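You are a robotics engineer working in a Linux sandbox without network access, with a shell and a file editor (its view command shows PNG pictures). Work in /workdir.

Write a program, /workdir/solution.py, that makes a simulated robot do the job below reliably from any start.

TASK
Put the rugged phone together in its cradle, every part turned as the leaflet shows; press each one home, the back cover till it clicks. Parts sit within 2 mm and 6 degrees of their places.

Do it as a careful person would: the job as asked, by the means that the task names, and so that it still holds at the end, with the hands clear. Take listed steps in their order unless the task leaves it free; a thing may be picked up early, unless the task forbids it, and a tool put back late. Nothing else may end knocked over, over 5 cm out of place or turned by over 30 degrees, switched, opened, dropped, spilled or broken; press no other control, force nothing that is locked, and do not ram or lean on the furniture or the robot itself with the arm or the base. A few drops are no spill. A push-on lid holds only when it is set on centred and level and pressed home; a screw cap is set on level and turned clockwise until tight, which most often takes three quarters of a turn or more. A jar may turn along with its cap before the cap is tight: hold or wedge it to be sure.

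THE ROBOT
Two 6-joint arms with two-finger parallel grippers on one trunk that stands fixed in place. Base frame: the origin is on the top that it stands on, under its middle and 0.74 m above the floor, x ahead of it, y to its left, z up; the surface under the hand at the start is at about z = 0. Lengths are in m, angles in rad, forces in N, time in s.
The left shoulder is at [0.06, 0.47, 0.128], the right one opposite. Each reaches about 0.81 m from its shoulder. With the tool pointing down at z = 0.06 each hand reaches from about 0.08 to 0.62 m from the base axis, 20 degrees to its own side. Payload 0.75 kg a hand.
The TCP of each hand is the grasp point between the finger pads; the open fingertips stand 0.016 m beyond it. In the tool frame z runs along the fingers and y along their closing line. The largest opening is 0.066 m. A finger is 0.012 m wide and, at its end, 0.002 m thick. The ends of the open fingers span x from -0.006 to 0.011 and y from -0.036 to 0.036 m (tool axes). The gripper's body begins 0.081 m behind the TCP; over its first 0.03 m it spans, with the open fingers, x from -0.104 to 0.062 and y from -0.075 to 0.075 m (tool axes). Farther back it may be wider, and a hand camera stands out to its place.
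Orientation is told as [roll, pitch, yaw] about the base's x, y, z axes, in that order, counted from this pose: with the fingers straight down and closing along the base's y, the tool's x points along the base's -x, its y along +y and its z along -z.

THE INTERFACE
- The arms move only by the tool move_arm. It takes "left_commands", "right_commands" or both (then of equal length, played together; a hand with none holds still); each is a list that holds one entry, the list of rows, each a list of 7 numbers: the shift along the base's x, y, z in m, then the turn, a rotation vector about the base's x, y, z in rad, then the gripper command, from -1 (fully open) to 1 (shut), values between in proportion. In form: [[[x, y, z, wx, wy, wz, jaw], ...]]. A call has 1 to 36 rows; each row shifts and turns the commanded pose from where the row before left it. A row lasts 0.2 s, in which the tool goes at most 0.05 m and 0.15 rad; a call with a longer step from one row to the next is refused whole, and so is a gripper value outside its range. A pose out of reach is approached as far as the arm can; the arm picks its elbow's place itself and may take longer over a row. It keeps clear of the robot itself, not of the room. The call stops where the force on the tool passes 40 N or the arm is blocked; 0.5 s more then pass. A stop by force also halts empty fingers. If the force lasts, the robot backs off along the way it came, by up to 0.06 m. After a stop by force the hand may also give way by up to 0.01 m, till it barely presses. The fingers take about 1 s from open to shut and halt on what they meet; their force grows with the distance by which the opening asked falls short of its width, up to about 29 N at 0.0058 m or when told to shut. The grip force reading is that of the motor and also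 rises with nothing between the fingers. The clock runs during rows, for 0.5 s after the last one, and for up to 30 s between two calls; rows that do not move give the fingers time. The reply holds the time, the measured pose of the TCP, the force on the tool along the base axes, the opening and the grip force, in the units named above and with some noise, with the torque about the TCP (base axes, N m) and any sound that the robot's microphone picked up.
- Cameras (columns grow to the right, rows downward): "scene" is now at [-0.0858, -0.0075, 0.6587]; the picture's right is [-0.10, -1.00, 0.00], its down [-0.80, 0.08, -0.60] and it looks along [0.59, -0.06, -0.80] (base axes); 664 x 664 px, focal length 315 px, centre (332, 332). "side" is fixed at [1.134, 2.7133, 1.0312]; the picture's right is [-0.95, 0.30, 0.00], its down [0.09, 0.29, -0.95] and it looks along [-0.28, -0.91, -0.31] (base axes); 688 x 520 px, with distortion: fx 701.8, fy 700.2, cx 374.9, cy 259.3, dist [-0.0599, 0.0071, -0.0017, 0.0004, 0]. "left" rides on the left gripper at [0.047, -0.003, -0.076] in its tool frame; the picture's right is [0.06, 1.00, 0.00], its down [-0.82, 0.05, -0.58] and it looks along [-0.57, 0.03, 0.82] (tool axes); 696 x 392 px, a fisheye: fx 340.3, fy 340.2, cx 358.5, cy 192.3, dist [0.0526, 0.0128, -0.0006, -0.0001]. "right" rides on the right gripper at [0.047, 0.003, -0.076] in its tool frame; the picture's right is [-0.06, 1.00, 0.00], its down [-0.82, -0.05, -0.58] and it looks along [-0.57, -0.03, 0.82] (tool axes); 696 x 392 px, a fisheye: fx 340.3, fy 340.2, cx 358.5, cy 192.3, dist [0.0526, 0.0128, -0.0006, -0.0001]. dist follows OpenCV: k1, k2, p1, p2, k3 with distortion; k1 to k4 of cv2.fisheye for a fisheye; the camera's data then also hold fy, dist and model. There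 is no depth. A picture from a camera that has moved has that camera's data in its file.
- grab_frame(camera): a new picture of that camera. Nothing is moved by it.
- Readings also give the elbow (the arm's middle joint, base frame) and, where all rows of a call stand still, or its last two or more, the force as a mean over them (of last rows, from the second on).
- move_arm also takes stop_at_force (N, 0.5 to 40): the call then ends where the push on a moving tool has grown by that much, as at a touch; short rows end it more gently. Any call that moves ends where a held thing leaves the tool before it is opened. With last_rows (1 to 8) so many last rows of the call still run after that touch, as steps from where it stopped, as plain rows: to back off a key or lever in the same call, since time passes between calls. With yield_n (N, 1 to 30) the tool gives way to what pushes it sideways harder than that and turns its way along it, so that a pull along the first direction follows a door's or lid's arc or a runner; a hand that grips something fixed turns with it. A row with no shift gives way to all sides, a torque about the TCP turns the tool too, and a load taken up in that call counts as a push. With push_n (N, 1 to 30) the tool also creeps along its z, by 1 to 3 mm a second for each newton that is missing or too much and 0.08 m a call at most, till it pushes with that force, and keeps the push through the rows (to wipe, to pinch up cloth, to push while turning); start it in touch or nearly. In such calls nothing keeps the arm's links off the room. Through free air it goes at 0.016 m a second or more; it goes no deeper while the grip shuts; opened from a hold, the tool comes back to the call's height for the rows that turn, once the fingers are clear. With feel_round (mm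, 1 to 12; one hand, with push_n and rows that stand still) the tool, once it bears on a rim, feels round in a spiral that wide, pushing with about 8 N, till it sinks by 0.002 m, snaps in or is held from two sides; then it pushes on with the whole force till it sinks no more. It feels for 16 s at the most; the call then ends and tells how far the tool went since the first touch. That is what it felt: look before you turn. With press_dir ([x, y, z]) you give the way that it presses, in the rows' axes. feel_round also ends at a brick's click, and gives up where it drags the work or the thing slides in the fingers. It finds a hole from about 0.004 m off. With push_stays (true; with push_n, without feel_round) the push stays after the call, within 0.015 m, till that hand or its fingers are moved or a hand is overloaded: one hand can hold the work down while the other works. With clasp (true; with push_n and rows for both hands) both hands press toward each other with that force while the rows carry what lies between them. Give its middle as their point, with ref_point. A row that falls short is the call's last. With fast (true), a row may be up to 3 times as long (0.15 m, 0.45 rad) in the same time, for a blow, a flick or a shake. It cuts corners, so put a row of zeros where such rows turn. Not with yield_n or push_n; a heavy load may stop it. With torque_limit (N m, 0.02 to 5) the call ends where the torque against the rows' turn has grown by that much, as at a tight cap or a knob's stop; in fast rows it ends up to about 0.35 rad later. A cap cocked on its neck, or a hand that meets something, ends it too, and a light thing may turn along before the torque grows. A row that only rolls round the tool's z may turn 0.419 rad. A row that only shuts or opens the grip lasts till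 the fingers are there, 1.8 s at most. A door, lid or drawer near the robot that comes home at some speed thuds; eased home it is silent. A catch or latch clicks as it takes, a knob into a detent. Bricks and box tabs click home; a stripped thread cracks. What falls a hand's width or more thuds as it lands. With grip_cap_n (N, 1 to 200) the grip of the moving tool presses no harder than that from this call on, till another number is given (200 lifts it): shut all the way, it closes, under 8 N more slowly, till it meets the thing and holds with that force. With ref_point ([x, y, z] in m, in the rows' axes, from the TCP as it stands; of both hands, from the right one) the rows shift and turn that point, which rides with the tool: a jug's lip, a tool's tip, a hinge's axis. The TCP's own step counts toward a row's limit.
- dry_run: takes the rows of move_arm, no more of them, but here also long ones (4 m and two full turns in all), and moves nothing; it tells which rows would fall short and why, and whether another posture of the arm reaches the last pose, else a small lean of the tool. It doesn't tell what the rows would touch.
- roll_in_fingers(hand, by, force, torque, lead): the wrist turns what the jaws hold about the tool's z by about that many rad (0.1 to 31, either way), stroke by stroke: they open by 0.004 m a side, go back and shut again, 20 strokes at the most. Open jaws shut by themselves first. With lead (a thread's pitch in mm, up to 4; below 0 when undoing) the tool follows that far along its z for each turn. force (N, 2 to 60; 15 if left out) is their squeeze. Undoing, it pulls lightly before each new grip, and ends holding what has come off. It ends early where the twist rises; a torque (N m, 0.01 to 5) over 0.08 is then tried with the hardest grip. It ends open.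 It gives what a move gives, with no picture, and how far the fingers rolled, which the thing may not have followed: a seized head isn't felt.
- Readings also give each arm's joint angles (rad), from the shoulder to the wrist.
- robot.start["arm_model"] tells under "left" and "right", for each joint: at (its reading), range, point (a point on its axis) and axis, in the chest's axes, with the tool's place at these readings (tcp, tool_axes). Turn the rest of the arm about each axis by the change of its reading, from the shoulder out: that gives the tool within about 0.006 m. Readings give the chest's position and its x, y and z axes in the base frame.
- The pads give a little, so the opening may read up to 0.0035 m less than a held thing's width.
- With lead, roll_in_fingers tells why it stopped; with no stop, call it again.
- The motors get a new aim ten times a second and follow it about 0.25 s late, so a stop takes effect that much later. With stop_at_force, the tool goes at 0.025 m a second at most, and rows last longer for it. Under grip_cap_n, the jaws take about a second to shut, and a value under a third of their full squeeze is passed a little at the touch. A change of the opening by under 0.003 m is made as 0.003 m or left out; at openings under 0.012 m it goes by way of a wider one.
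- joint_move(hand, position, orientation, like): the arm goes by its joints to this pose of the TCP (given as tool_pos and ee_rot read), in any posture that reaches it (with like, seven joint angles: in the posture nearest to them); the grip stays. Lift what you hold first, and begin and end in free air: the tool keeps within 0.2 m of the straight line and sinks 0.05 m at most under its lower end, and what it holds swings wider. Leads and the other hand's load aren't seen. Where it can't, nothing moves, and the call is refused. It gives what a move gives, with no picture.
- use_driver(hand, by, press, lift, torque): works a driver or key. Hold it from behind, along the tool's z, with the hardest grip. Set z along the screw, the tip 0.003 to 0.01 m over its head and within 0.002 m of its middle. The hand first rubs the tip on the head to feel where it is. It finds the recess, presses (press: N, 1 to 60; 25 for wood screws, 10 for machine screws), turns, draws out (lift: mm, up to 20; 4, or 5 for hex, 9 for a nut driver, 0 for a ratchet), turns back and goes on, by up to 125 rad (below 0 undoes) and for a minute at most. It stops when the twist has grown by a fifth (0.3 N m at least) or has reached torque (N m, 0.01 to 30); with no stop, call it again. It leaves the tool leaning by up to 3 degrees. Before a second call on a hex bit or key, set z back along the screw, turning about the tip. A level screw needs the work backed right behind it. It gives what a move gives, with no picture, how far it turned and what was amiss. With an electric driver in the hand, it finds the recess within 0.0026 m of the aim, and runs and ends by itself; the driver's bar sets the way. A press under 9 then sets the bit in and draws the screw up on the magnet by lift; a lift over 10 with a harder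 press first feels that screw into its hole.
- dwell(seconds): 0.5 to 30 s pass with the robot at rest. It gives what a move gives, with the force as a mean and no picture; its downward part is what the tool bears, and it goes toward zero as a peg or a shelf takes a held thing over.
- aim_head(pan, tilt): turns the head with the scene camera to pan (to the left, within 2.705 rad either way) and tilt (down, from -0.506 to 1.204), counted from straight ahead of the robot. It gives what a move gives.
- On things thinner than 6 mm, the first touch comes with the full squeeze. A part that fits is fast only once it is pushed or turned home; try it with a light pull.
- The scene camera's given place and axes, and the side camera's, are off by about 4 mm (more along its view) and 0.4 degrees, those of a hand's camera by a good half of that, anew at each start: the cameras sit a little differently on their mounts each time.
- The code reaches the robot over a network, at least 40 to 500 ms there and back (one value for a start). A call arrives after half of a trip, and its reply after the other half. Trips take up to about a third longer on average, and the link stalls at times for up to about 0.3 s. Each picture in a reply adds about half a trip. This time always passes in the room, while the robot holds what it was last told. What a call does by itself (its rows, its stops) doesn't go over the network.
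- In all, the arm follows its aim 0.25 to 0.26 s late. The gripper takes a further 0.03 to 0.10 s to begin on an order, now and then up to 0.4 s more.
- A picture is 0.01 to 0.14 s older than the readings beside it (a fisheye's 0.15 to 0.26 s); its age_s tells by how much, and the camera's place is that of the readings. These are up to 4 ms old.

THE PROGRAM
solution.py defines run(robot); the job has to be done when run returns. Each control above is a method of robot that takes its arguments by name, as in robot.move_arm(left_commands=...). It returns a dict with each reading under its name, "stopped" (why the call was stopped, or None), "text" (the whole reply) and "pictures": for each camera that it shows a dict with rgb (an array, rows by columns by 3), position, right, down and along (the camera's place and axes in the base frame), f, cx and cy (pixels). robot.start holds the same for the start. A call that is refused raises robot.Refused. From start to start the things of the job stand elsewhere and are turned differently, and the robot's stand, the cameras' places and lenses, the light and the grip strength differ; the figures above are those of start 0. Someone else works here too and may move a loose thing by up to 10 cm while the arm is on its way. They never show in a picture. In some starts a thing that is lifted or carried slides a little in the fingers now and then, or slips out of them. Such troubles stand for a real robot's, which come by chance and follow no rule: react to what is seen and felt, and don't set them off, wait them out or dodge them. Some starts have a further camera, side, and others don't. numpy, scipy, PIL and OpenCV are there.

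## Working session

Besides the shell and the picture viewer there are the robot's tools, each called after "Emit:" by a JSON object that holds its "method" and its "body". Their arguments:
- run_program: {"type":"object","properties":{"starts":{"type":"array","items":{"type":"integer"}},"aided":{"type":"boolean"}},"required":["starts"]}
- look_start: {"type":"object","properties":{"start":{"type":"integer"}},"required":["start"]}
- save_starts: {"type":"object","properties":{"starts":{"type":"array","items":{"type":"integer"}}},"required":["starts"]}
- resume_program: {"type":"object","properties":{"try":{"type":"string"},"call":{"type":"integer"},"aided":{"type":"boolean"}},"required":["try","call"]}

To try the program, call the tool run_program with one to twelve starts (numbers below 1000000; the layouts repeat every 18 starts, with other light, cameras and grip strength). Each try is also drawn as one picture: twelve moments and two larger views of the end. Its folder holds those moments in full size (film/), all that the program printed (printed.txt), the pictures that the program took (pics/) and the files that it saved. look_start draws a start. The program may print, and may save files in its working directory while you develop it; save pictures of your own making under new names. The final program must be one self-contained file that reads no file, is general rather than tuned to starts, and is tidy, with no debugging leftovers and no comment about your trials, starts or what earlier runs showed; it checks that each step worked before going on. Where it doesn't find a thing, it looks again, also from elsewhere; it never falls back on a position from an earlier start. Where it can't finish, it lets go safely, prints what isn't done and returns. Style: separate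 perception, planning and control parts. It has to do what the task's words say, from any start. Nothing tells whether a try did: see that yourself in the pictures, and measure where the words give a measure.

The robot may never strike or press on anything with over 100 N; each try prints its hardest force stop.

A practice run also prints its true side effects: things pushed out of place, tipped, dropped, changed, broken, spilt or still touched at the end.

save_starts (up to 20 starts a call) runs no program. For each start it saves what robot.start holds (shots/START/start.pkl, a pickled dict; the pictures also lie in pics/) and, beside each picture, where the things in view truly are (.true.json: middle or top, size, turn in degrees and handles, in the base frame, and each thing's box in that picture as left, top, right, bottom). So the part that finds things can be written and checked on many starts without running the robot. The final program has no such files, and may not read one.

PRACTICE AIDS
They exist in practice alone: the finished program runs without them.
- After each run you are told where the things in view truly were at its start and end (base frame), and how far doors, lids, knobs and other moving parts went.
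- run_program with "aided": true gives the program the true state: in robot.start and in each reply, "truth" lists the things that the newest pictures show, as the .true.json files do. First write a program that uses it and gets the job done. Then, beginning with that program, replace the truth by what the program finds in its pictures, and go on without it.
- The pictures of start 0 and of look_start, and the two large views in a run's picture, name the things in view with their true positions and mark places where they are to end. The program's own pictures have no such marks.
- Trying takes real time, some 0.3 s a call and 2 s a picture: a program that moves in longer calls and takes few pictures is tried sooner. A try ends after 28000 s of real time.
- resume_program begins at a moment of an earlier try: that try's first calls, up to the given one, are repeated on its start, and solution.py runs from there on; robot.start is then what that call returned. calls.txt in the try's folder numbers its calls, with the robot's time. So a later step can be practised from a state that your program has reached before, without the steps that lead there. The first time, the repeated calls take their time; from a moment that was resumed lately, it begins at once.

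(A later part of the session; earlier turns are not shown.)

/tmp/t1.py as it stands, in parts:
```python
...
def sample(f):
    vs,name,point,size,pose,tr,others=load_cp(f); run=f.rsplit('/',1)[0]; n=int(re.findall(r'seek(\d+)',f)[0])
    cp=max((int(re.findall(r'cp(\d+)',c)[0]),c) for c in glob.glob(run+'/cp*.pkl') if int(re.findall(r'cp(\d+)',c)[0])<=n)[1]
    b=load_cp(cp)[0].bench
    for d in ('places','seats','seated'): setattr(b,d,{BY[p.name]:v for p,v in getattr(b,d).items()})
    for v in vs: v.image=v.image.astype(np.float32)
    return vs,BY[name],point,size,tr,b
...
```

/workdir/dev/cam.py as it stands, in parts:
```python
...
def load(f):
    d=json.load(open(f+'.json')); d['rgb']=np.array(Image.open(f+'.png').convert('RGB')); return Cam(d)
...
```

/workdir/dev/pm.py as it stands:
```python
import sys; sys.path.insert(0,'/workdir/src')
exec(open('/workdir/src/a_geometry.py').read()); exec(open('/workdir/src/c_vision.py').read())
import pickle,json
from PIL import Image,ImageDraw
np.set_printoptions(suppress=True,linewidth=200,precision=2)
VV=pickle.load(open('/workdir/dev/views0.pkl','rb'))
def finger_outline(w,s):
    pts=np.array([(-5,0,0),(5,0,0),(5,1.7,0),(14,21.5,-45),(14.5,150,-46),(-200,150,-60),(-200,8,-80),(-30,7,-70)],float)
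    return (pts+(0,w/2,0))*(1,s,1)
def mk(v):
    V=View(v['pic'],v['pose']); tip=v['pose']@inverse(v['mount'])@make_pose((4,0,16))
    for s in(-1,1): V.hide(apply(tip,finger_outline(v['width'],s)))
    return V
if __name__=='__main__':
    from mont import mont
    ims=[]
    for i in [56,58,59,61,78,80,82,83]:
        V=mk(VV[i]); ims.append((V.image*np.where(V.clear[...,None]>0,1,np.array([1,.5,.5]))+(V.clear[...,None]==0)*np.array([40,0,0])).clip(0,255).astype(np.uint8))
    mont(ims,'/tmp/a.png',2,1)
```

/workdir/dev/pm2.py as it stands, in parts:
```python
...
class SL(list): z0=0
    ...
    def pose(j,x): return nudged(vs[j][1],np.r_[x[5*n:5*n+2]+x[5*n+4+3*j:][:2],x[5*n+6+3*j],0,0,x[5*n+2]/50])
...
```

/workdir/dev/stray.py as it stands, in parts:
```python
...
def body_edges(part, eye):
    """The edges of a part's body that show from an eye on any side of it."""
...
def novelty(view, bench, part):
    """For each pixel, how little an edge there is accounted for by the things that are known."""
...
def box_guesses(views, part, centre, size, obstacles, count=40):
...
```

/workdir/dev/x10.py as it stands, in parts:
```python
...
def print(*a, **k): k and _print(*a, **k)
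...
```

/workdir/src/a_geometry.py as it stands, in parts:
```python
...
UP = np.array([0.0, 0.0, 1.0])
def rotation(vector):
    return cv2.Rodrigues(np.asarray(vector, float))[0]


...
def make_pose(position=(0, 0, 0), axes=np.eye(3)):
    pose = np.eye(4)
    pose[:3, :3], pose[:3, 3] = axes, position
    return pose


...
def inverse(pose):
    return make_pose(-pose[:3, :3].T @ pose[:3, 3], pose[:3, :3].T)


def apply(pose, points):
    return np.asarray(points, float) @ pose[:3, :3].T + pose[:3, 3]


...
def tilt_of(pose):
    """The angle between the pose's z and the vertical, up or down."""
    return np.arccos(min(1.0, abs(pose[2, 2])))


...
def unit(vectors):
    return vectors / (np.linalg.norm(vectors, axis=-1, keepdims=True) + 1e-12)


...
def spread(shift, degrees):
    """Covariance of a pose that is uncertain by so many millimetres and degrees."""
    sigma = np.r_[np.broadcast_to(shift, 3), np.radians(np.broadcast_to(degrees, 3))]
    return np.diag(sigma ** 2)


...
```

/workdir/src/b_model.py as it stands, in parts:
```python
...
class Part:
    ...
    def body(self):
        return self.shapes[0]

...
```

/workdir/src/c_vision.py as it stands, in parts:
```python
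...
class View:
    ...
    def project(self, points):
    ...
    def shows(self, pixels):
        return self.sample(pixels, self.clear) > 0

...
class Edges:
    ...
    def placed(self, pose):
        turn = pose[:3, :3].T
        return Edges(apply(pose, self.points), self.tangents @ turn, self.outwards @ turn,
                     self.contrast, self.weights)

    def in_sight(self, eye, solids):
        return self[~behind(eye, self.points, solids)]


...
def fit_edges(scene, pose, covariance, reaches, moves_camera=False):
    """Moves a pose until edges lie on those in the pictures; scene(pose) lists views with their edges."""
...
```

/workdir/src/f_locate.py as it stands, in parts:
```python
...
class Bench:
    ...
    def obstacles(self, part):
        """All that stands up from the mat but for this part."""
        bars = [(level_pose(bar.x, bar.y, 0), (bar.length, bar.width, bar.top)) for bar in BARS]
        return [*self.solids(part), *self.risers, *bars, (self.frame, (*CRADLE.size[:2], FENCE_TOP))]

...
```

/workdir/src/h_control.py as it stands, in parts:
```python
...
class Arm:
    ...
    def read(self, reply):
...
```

View /tmp/s.png

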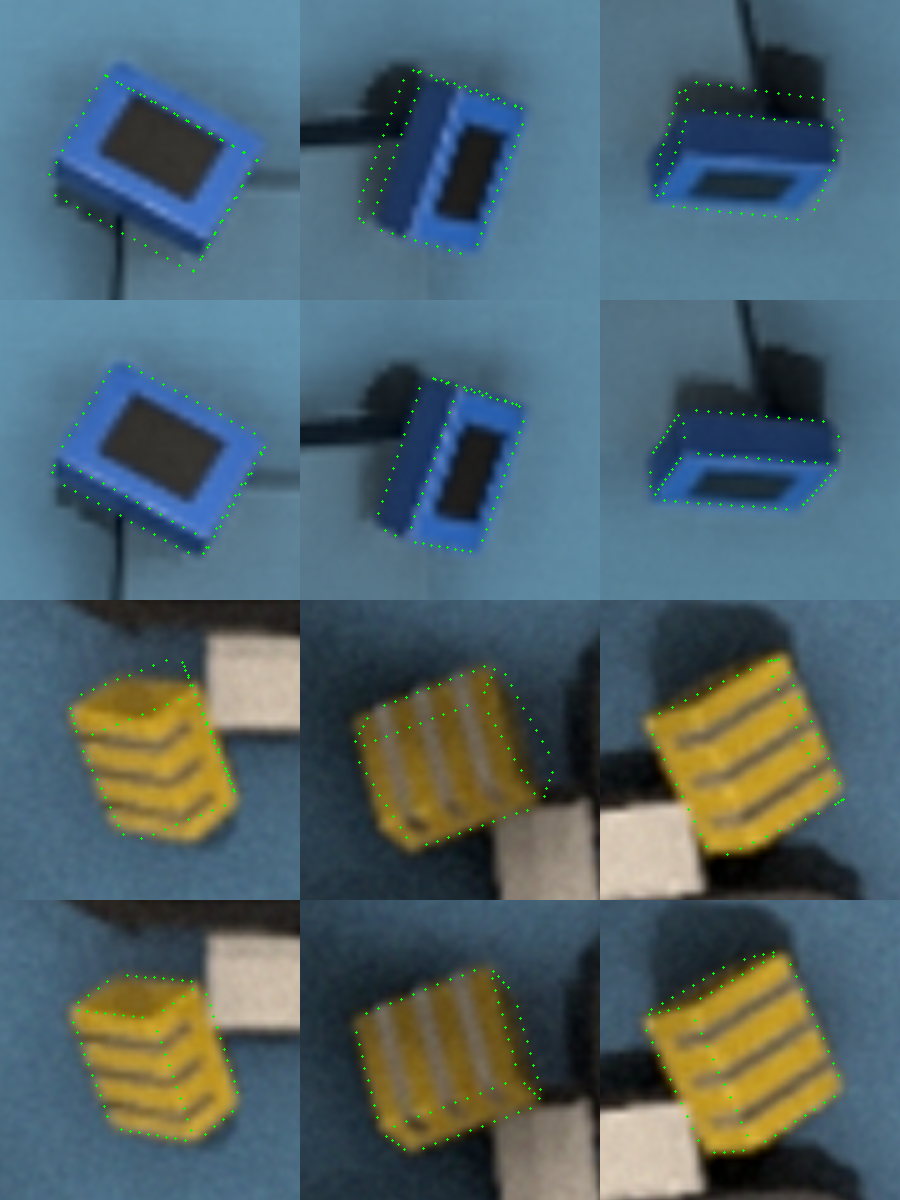

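```bash
cd /workdir && cat >> dev/stray.py <<'E'


def fit_body(views, part, pose, solids=()):
    def scene(pose):
        return [(view, body_edges(part, apply(inverse(pose), view.position)).placed(pose).in_sight(view.position, solids)) for view in views]
    big = max(1.0, part.body.length / 30)
    return fit_edges(scene, pose, spread(1.5 * big, (6, 6, 6)), (12, 8, 5, 3, 2) if max(part.size) > 40 else (5, 3, 2))


def turned(part, pose, turn):
    """The pose turned about the middle of the part's body, in its own axes."""
    half = UP * part.body.top / 2
    return pose @ make_pose(half - rotation(turn) @ half, rotation(turn))


def pattern(views, part, pose):
    steps = np.linspace(-1, 1, 14) * (0.3 if part.body.round else 0.4)
    points = apply(pose, [(u * part.body.length, v * part.body.width, part.body.top) for u, v in product(steps, steps)])
    values = []
    for view in views:
        pixels = view.project(points)
        if unit(apply(inverse(pose), view.position))[2] > 0.35 and view.shows(pixels).mean() > 0.9:
            logs = np.log(view.sample(pixels, cv2.GaussianBlur(view.image, (0, 0), 0.7)) + 12).reshape(14, 14, 3).astype(np.float32)
            rough = logs - cv2.GaussianBlur(logs, (0, 0), 2.0)
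            values.append(rough.std((0, 1)).mean())
    return values
E
cat > /tmp/t4.py <<'E'
exec(open('/tmp/t1.py').read().split("if __name__")[0])
F=json.load(open('dev/seeks.json'))
half=int(sys.argv[1])
for f in F[half::2]:
    vs,part,point,size,tr,b=sample(f)
    for v in vs: v.novelty=novelty(v,b,part)
    t=time.time(); G=box_guesses(vs,part,point,size,b.obstacles(part),30)
    solids=[]
    fits=[(fit_body(vs,part,p,solids),s) for s,p in G]
    fit,s=max(fits,key=lambda x:x[0].agreement+0.5*x[1]); a0=fit.agreement
    for _ in range(2):
        fit=max((fit_body(vs,part,turned(part,fit.pose,v),solids) for v in product((0,-0.3,0.3),repeat=3)),key=lambda f:f.agreement)
    c=apply(fit.pose,UP*part.body.top/2); tt=min(tr[2],180-tr[2]); tl=np.degrees(tilt_of(fit.pose)); d=np.linalg.norm(c[:2]-tr[0][:2,3])
    up=fit.pose if fit.pose[2,2]>0 else turned(part,fit.pose,(np.pi,0,0))
    print('OK ' if d<2.5 and abs(tl-tt)<7 else 'BAD',f[9:25],part.name[:9],size,tr[2],'%.0fs c%.2f a%.2f %.2f d%.1f t%.0f'%(time.time()-t,s,a0,fit.agreement,d,tl),np.array(pattern(vs,part,up))*100,np.array(pattern(vs,part,turned(part,up,(np.pi,0,0))))*100,flush=True)
E
(OMP_NUM_THREADS=1 python3 /tmp/t4.py 0 > /tmp/o0.txt 2>&1 & OMP_NUM_THREADS=1 python3 /tmp/t4.py 1 > /tmp/o1.txt 2>&1; wait); cat /tmp/o0.txt /tmp/o1.txt | sort -k3,3 -k2,2 | sed 's/start//; s/seek//' | cut -c1-120
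```

```text
OK  22/1898 back cove 130 5 5s c0.41 a0.93 0.93 d1.0 t6 [23.02] []
OK  22/1905 back cove 40 5 5s c0.40 a0.93 0.93 d0.9 t6 [37.19 35.47] []
OK  22/1948 back cove 130 0 5s c0.46 a0.91 0.91 d0.6 t0 [35.57] []
OK  23/1940 back cove 130 4 6s c0.37 a0.90 0.89 d0.6 t4 [20.71] []
OK  23/1947 back cove 40 4 5s c0.42 a0.87 0.87 d0.8 t3 [33.33 34.58] []
OK  23/2124 back cove 130 2 5s c0.34 a0.85 0.75 d0.3 t2 [20.15] []
OK  23/2274 back cove 130 1 5s c0.31 a0.88 0.88 d0.7 t2 [19.57] []
OK  24/1805 back cove 130 6 5s c0.34 a0.94 0.95 d1.1 t6 [38.54 23.4 ] []
OK  24/1812 back cove 40 6 5s c0.33 a0.91 0.92 d0.9 t5 [26.31] []
OK  24/2027 back cove 130 0 6s c0.46 a0.86 0.86 d0.6 t1 [20.04 17.46] []
OK  25/1686 back cove 130 2 6s c0.35 a0.90 0.90 d0.4 t2 [29.5  35.75] []
OK  25/1693 back cove 40 2 6s c0.39 a0.87 0.86 d0.8 t2 [36.02] []
OK  22/1753 battery 130 4 8s c0.47 a0.81 0.81 d0.9 t4 [34.55 36.86 34.67] []
OK  22/1760 battery 40 4 7s c0.42 a0.88 0.89 d0.7 t5 [38.02 37.59 40.11] []
OK  23/1817 battery 130 11 8s c0.37 a0.80 0.81 d0.4 t11 [32.53 31.66 30.78] []
OK  23/1824 battery 40 11 8s c0.39 a0.78 0.79 d0.6 t11 [33.72 33.14 36.2 ] []
OK  24/1744 battery 130 4 8s c0.41 a0.84 0.85 d0.5 t2 [39.04 37.59 28.63] []
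OK  24/1751 battery 40 4 8s c0.42 a0.81 0.81 d0.5 t5 [43.4  40.17 22.02] []
OK  25/1516 battery 130 8 10s c0.37 a0.74 0.82 d0.6 t7 [34.07 31.43 31.33] []
OK  25/1523 battery 40 8 9s c0.40 a0.87 0.87 d0.8 t8 [36.33 36.12 37.6 ] []
OK  14/0352 card read 130 0 9s c0.35 a0.87 0.87 d0.6 t3 [8.63 9.02 6.17] []
OK  14/0359 card read 40 0 3s c0.36 a0.92 0.91 d0.5 t2 [10.04 10.97  4.96] []
OK  22/0344 card read 130 0 9s c0.74 a0.92 0.92 d0.3 t2 [6.89 6.36] []
OK  23/0373 card read 130 0 11s c0.83 a0.96 0.98 d0.4 t5 [6.77 6.38 6.13] []
OK  23/0380 card read 40 0 3s c0.73 a0.99 0.99 d0.2 t0 [7.57 7.94 4.68] []
OK  24/0282 card read 130 0 10s c0.78 a0.91 0.98 d0.2 t3 [7.45 7.39 9.18] []
OK  24/0289 card read 40 0 3s c0.76 a0.99 1.00 d0.5 t1 [7.63 8.02 8.07] []
OK  25/0298 card read 130 8 10s c0.61 a0.90 0.93 d0.4 t10 [8.73 7.34 4.25] []
OK  25/0305 card read 40 8 3s c0.59 a0.94 0.94 d0.1 t7 [9.15 8.83 1.07] []
BAD 22/0351 card read 40 0 3s c0.80 a0.80 0.81 d0.5 t9 [7.82 8.24 5.24] []
OK  22/1247 charging  130 0 8s c0.51 a0.80 0.82 d0.1 t4 [16.8  17.36 22.61] []
OK  22/1254 charging  40 0 6s c0.54 a0.90 0.90 d0.3 t1 [16.9  20.42 21.54] []
OK  23/1381 charging  130 0 8s c0.59 a0.89 0.89 d0.5 t5 [18.9  22.31 24.64] []
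OK  23/1388 charging  40 0 5s c0.63 a0.84 0.87 d0.3 t1 [18.66 22.49 24.75] []
OK  24/1355 charging  130 0 8s c0.54 a0.84 0.85 d0.8 t3 [16.48 20.73 21.67] []
OK  24/1362 charging  40 0 6s c0.62 a0.85 0.87 d0.4 t2 [17.45 20.48 18.29] []
OK  25/1142 charging  130 0 8s c0.44 a0.83 0.84 d0.6 t1 [17.39 20.4  22.19] []
BAD 25/1173 charging  130 6 9s c0.33 a0.67 0.66 d27.6 t82 [10.86] []
OK  22/1371 coin moto 130 14 7s c0.58 a0.88 0.90 d0.5 t10 [ 5.14  5.18 11.54] []
OK  22/1378 coin moto 40 14 2s c0.58 a0.72 0.90 d0.5 t11 [ 4.87  5.27 12.73] []
OK  23/1524 coin moto 130 0 6s c0.76 a0.90 0.93 d0.5 t1 [ 4.73  5.36 12.12] []
OK  23/1531 coin moto 40 0 2s c0.80 a0.87 0.88 d0.5 t3 [ 4.24  5.37 15.15] []
OK  25/1349 coin moto 130 0 8s c0.49 a0.79 0.81 d0.2 t5 [ 4.26  4.75 12.35] []
OK  25/1356 coin moto 40 0 3s c0.50 a0.77 0.77 d0.3 t4 [ 3.92  4.78 11.94] []
BAD 24/1451 coin moto 130 180 7s c0.51 a0.80 0.76 d1.1 t13 [2.03 4.48 6.91] []
OK  22/1081 earphone  130 18 9s c0.40 a0.76 0.81 d0.5 t20 [10.23  8.    7.44] []
OK  22/1088 earphone  40 18 3s c0.42 a0.91 0.91 d0.4 t18 [ 9.7  10.79 10.37] []
OK  23/1163 earphone  130 180 9s c0.69 a0.83 0.85 d0.1 t6 [3.54 1.85 1.47] []
OK  23/1240 earphone  40 180 3s c0.67 a0.96 0.97 d0.3 t1 [2.64 2.14 1.25] []
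OK  25/1065 earphone  130 0 9s c0.52 a0.91 0.91 d0.3 t4 [7.28 8.22 9.42] []
OK  25/1072 earphone  40 0 3s c0.55 a0.94 0.95 d0.8 t4 [ 9.25  8.81 10.83] []
BAD 24/1222 earphone  130 41 9s c0.46 a0.57 0.66 d2.1 t20 [ 7.23  9.85 17.9 ] []
BAD 24/1229 earphone  40 41 3s c0.50 a0.61 0.66 d2.4 t19 [ 9.88 10.44  9.63] []
OK  22/0899 earpiece 130 0 9s c0.65 a0.93 0.94 d0.3 t3 [21.01 14.5   2.86] []
OK  22/0906 earpiece 40 0 3s c0.67 a0.83 0.83 d0.2 t3 [20.34 18.37  6.21] []
OK  23/0829 earpiece 130 90 9s c0.34 a0.88 0.89 d0.6 t90 [] []
OK  24/0979 earpiece 130 180 9s c0.61 a0.87 0.92 d0.9 t4 [1.64 1.03 0.83] []
OK  24/0986 earpiece 40 180 3s c0.59 a0.98 0.98 d0.7 t4 [2.29 1.33 0.96] []
OK  25/0853 earpiece 130 0 10s c0.64 a0.92 0.93 d0.5 t4 [21.5  14.72  1.81] []
OK  25/0860 earpiece 40 0 3s c0.66 a0.80 0.82 d0.3 t3 [20.19 19.16  6.52] []
OK  22/1007 front cam 130 0 6s c0.61 a0.89 0.90 d0.5 t0 [22.86 12.76  1.09] []
OK  22/1014 front cam 40 0 2s c0.57 a0.89 0.91 d0.5 t1 [22.06 17.69  0.77] []
OK  23/1024 front cam 130 0 5s c0.52 a0.90 0.89 d0.1 t1 [23.32 13.69  2.01] []
OK  23/1031 front cam 40 0 2s c0.52 a0.92 0.92 d0.3 t2 [22.5  17.97  2.57] []
OK  24/1145 front cam 130 0 5s c0.52 a0.89 0.89 d0.3 t2 [5.56 1.53] []
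OK  24/1152 front cam 40 0 2s c0.60 a0.95 0.96 d0.3 t1 [22.42 17.47  0.75] []
OK  25/0953 front cam 130 19 6s c0.40 a0.91 0.92 d0.5 t18 [21.43 20.97 23.32] []
OK  22/1504 loudspeak 130 46 9s c0.38 a0.84 0.90 d0.2 t45 [19.57 26.43] []
OK  22/1511 loudspeak 40 46 3s c0.42 a0.91 0.90 d0.3 t47 [16.72 25.54 27.11] []
OK  23/1659 loudspeak 130 28 10s c0.44 a0.81 0.82 d0.6 t26 [22.84 24.33 24.47] []
OK  23/1666 loudspeak 40 28 4s c0.44 a0.84 0.84 d0.4 t27 [25.32 22.62 26.46] []
OK  24/1613 loudspeak 130 4 9s c0.43 a0.81 0.81 d0.6 t2 [32.44 18.66 31.65] []
OK  24/1620 loudspeak 40 4 4s c0.43 a0.80 0.81 d0.4 t4 [37.33 35.2  26.49] []
OK  25/1472 loudspeak 130 0 10s c0.48 a0.76 0.76 d0.3 t1 [37.42 36.88 16.04] []
OK  13/0086 main boar 130 0 6s c0.69 a0.82 0.82 d0.9 t4 [21.4  17.62 15.54] []
OK  14/0720 main came 130 90 7s c0.42 a0.90 0.90 d1.2 t89 [] [11.02]
OK  22/0085 main boar 130 2 7s c0.47 a0.75 0.71 d0.2 t6 [20.92 19.11 12.62] []
OK  22/0658 main came 130 54 7s c0.33 a0.77 0.76 d0.4 t55 [11.97 18.  ] []
OK  22/0696 main came 40 54 3s c0.36 a0.77 0.81 d0.4 t54 [12.82 17.41] []
OK  23/0087 main boar 130 10 7s c0.51 a0.72 0.72 d1.1 t14 [19.73 15.1  20.05] []
OK  23/0094 main boar 40 10 6s c0.54 a0.67 0.68 d1.1 t16 [19.58 21.8  18.05] []
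OK  23/0620 main came 130 90 8s c0.37 a0.71 0.75 d0.5 t90 [] [5.28]
OK  24/0086 main boar 130 0 7s c0.51 a0.82 0.81 d0.2 t4 [18.95 18.98 26.99] []
OK  24/0877 main came 130 17 7s c0.36 a0.91 0.90 d0.8 t16 [18.51 18.06 19.88] []
OK  25/0087 main boar 130 0 7s c0.50 a0.79 0.80 d0.5 t7 [19.78 18.66 15.74] []
OK  25/0738 main came 130 12 7s c0.37 a0.81 0.83 d1.1 t15 [17.52 23.55 27.05] []
BAD 13/0093 main boar 40 0 6s c0.63 a0.78 0.79 d0.4 t10 [19.66 19.45 17.7 ] []
BAD 14/0098 main boar 130 21 6s c0.51 a0.77 0.71 d1.5 t29 [16.58 16.46 20.81] []
BAD 14/0105 main boar 40 21 6s c0.55 a0.80 0.77 d0.9 t29 [16.8  21.18 17.98] []
BAD 22/0092 main boar 40 2 6s c0.51 a0.69 0.70 d0.7 t10 [19.56 21.89 15.68] []
OK  14/0513 shield ca 130 0 11s c0.69 a0.93 0.97 d0.3 t3 [8.06 6.94 6.29] []
OK  14/0520 shield ca 40 0 3s c0.70 a0.99 0.99 d0.2 t1 [9.04 8.2  6.14] []
OK  22/0434 shield ca 130 0 11s c0.37 a0.92 0.92 d0.1 t3 [7.8  7.62 5.27] []
OK  23/0448 shield ca 130 0 12s c0.78 a0.93 0.95 d0.3 t4 [6.98 6.08 5.7 ] []
OK  23/0455 shield ca 40 0 3s c0.75 a0.95 0.96 d0.3 t1 [7.09 7.2  5.62] []
OK  24/0532 shield ca 130 32 11s c0.46 a0.86 0.88 d0.4 t32 [6.03 3.12 6.42] []
OK  25/0442 shield ca 130 0 12s c0.76 a0.87 0.91 d0.4 t1 [7.54 6.22 6.56] []
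OK  25/0449 shield ca 40 0 3s c0.65 a0.89 0.95 d0.3 t0 [8.17 8.04 5.92] []
OK  13/0172 storage m 130 0 8s c0.59 a0.92 0.96 d0.3 t4 [26.77 18.74  7.43] []
OK  13/0179 storage m 40 0 3s c0.57 a0.84 0.86 d0.4 t2 [28.49 24.85  7.74] []
OK  14/0228 storage m 130 42 8s c0.47 a0.62 0.91 d0.5 t42 [18.3  22.59 12.03] []
OK  14/0235 storage m 40 42 3s c0.41 a0.91 0.93 d0.4 t42 [17.68 22.01 15.03] []
OK  22/0225 storage m 130 4 9s c0.50 a0.88 0.91 d0.4 t4 [26.25 14.66  5.98] []
OK  22/0232 storage m 40 4 3s c0.44 a0.91 0.90 d0.2 t9 [27.26 18.14  1.52] []
OK  23/0237 storage m 130 12 9s c0.41 a0.85 0.86 d0.4 t12 [16.38  4.38  8.32] []
OK  23/0244 storage m 40 12 3s c0.41 a0.91 0.91 d0.4 t14 [22.13 10.81  5.86] []
OK  24/0196 storage m 130 0 9s c0.64 a0.95 0.94 d0.5 t1 [26.6  18.75  7.35] []
OK  24/0203 storage m 40 0 3s c0.60 a0.97 0.97 d0.4 t5 [28.25 25.47  6.92] []
OK  25/0173 storage m 130 0 9s c0.70 a0.95 0.97 d0.5 t3 [25.73 18.66  8.21] []
OK  25/0180 storage m 40 0 3s c0.70 a0.86 0.93 d0.6 t3 [28.56 25.34  7.45] []
OK  14/0594 wide came 130 12 6s c0.36 a0.86 0.86 d0.4 t11 [13.15 12.66 14.52] []
OK  22/0587 wide came 130 180 6s c0.53 a0.92 0.93 d0.5 t2 [1.8  0.79] []
OK  23/0524 wide came 130 0 6s c0.55 a0.89 0.88 d0.7 t3 [12.01 13.6  19.87] []
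OK  23/0531 wide came 40 0 2s c0.61 a0.93 0.95 d0.7 t2 [11.95 13.1  20.85] []
OK  24/0795 wide came 130 180 6s c0.58 a0.94 0.94 d0.1 t3 [1.71 3.76 1.45] []
OK  25/0657 wide came 130 180 7s c0.55 a0.92 0.92 d0.1 t2 [1.64 2.38 1.39] []
```

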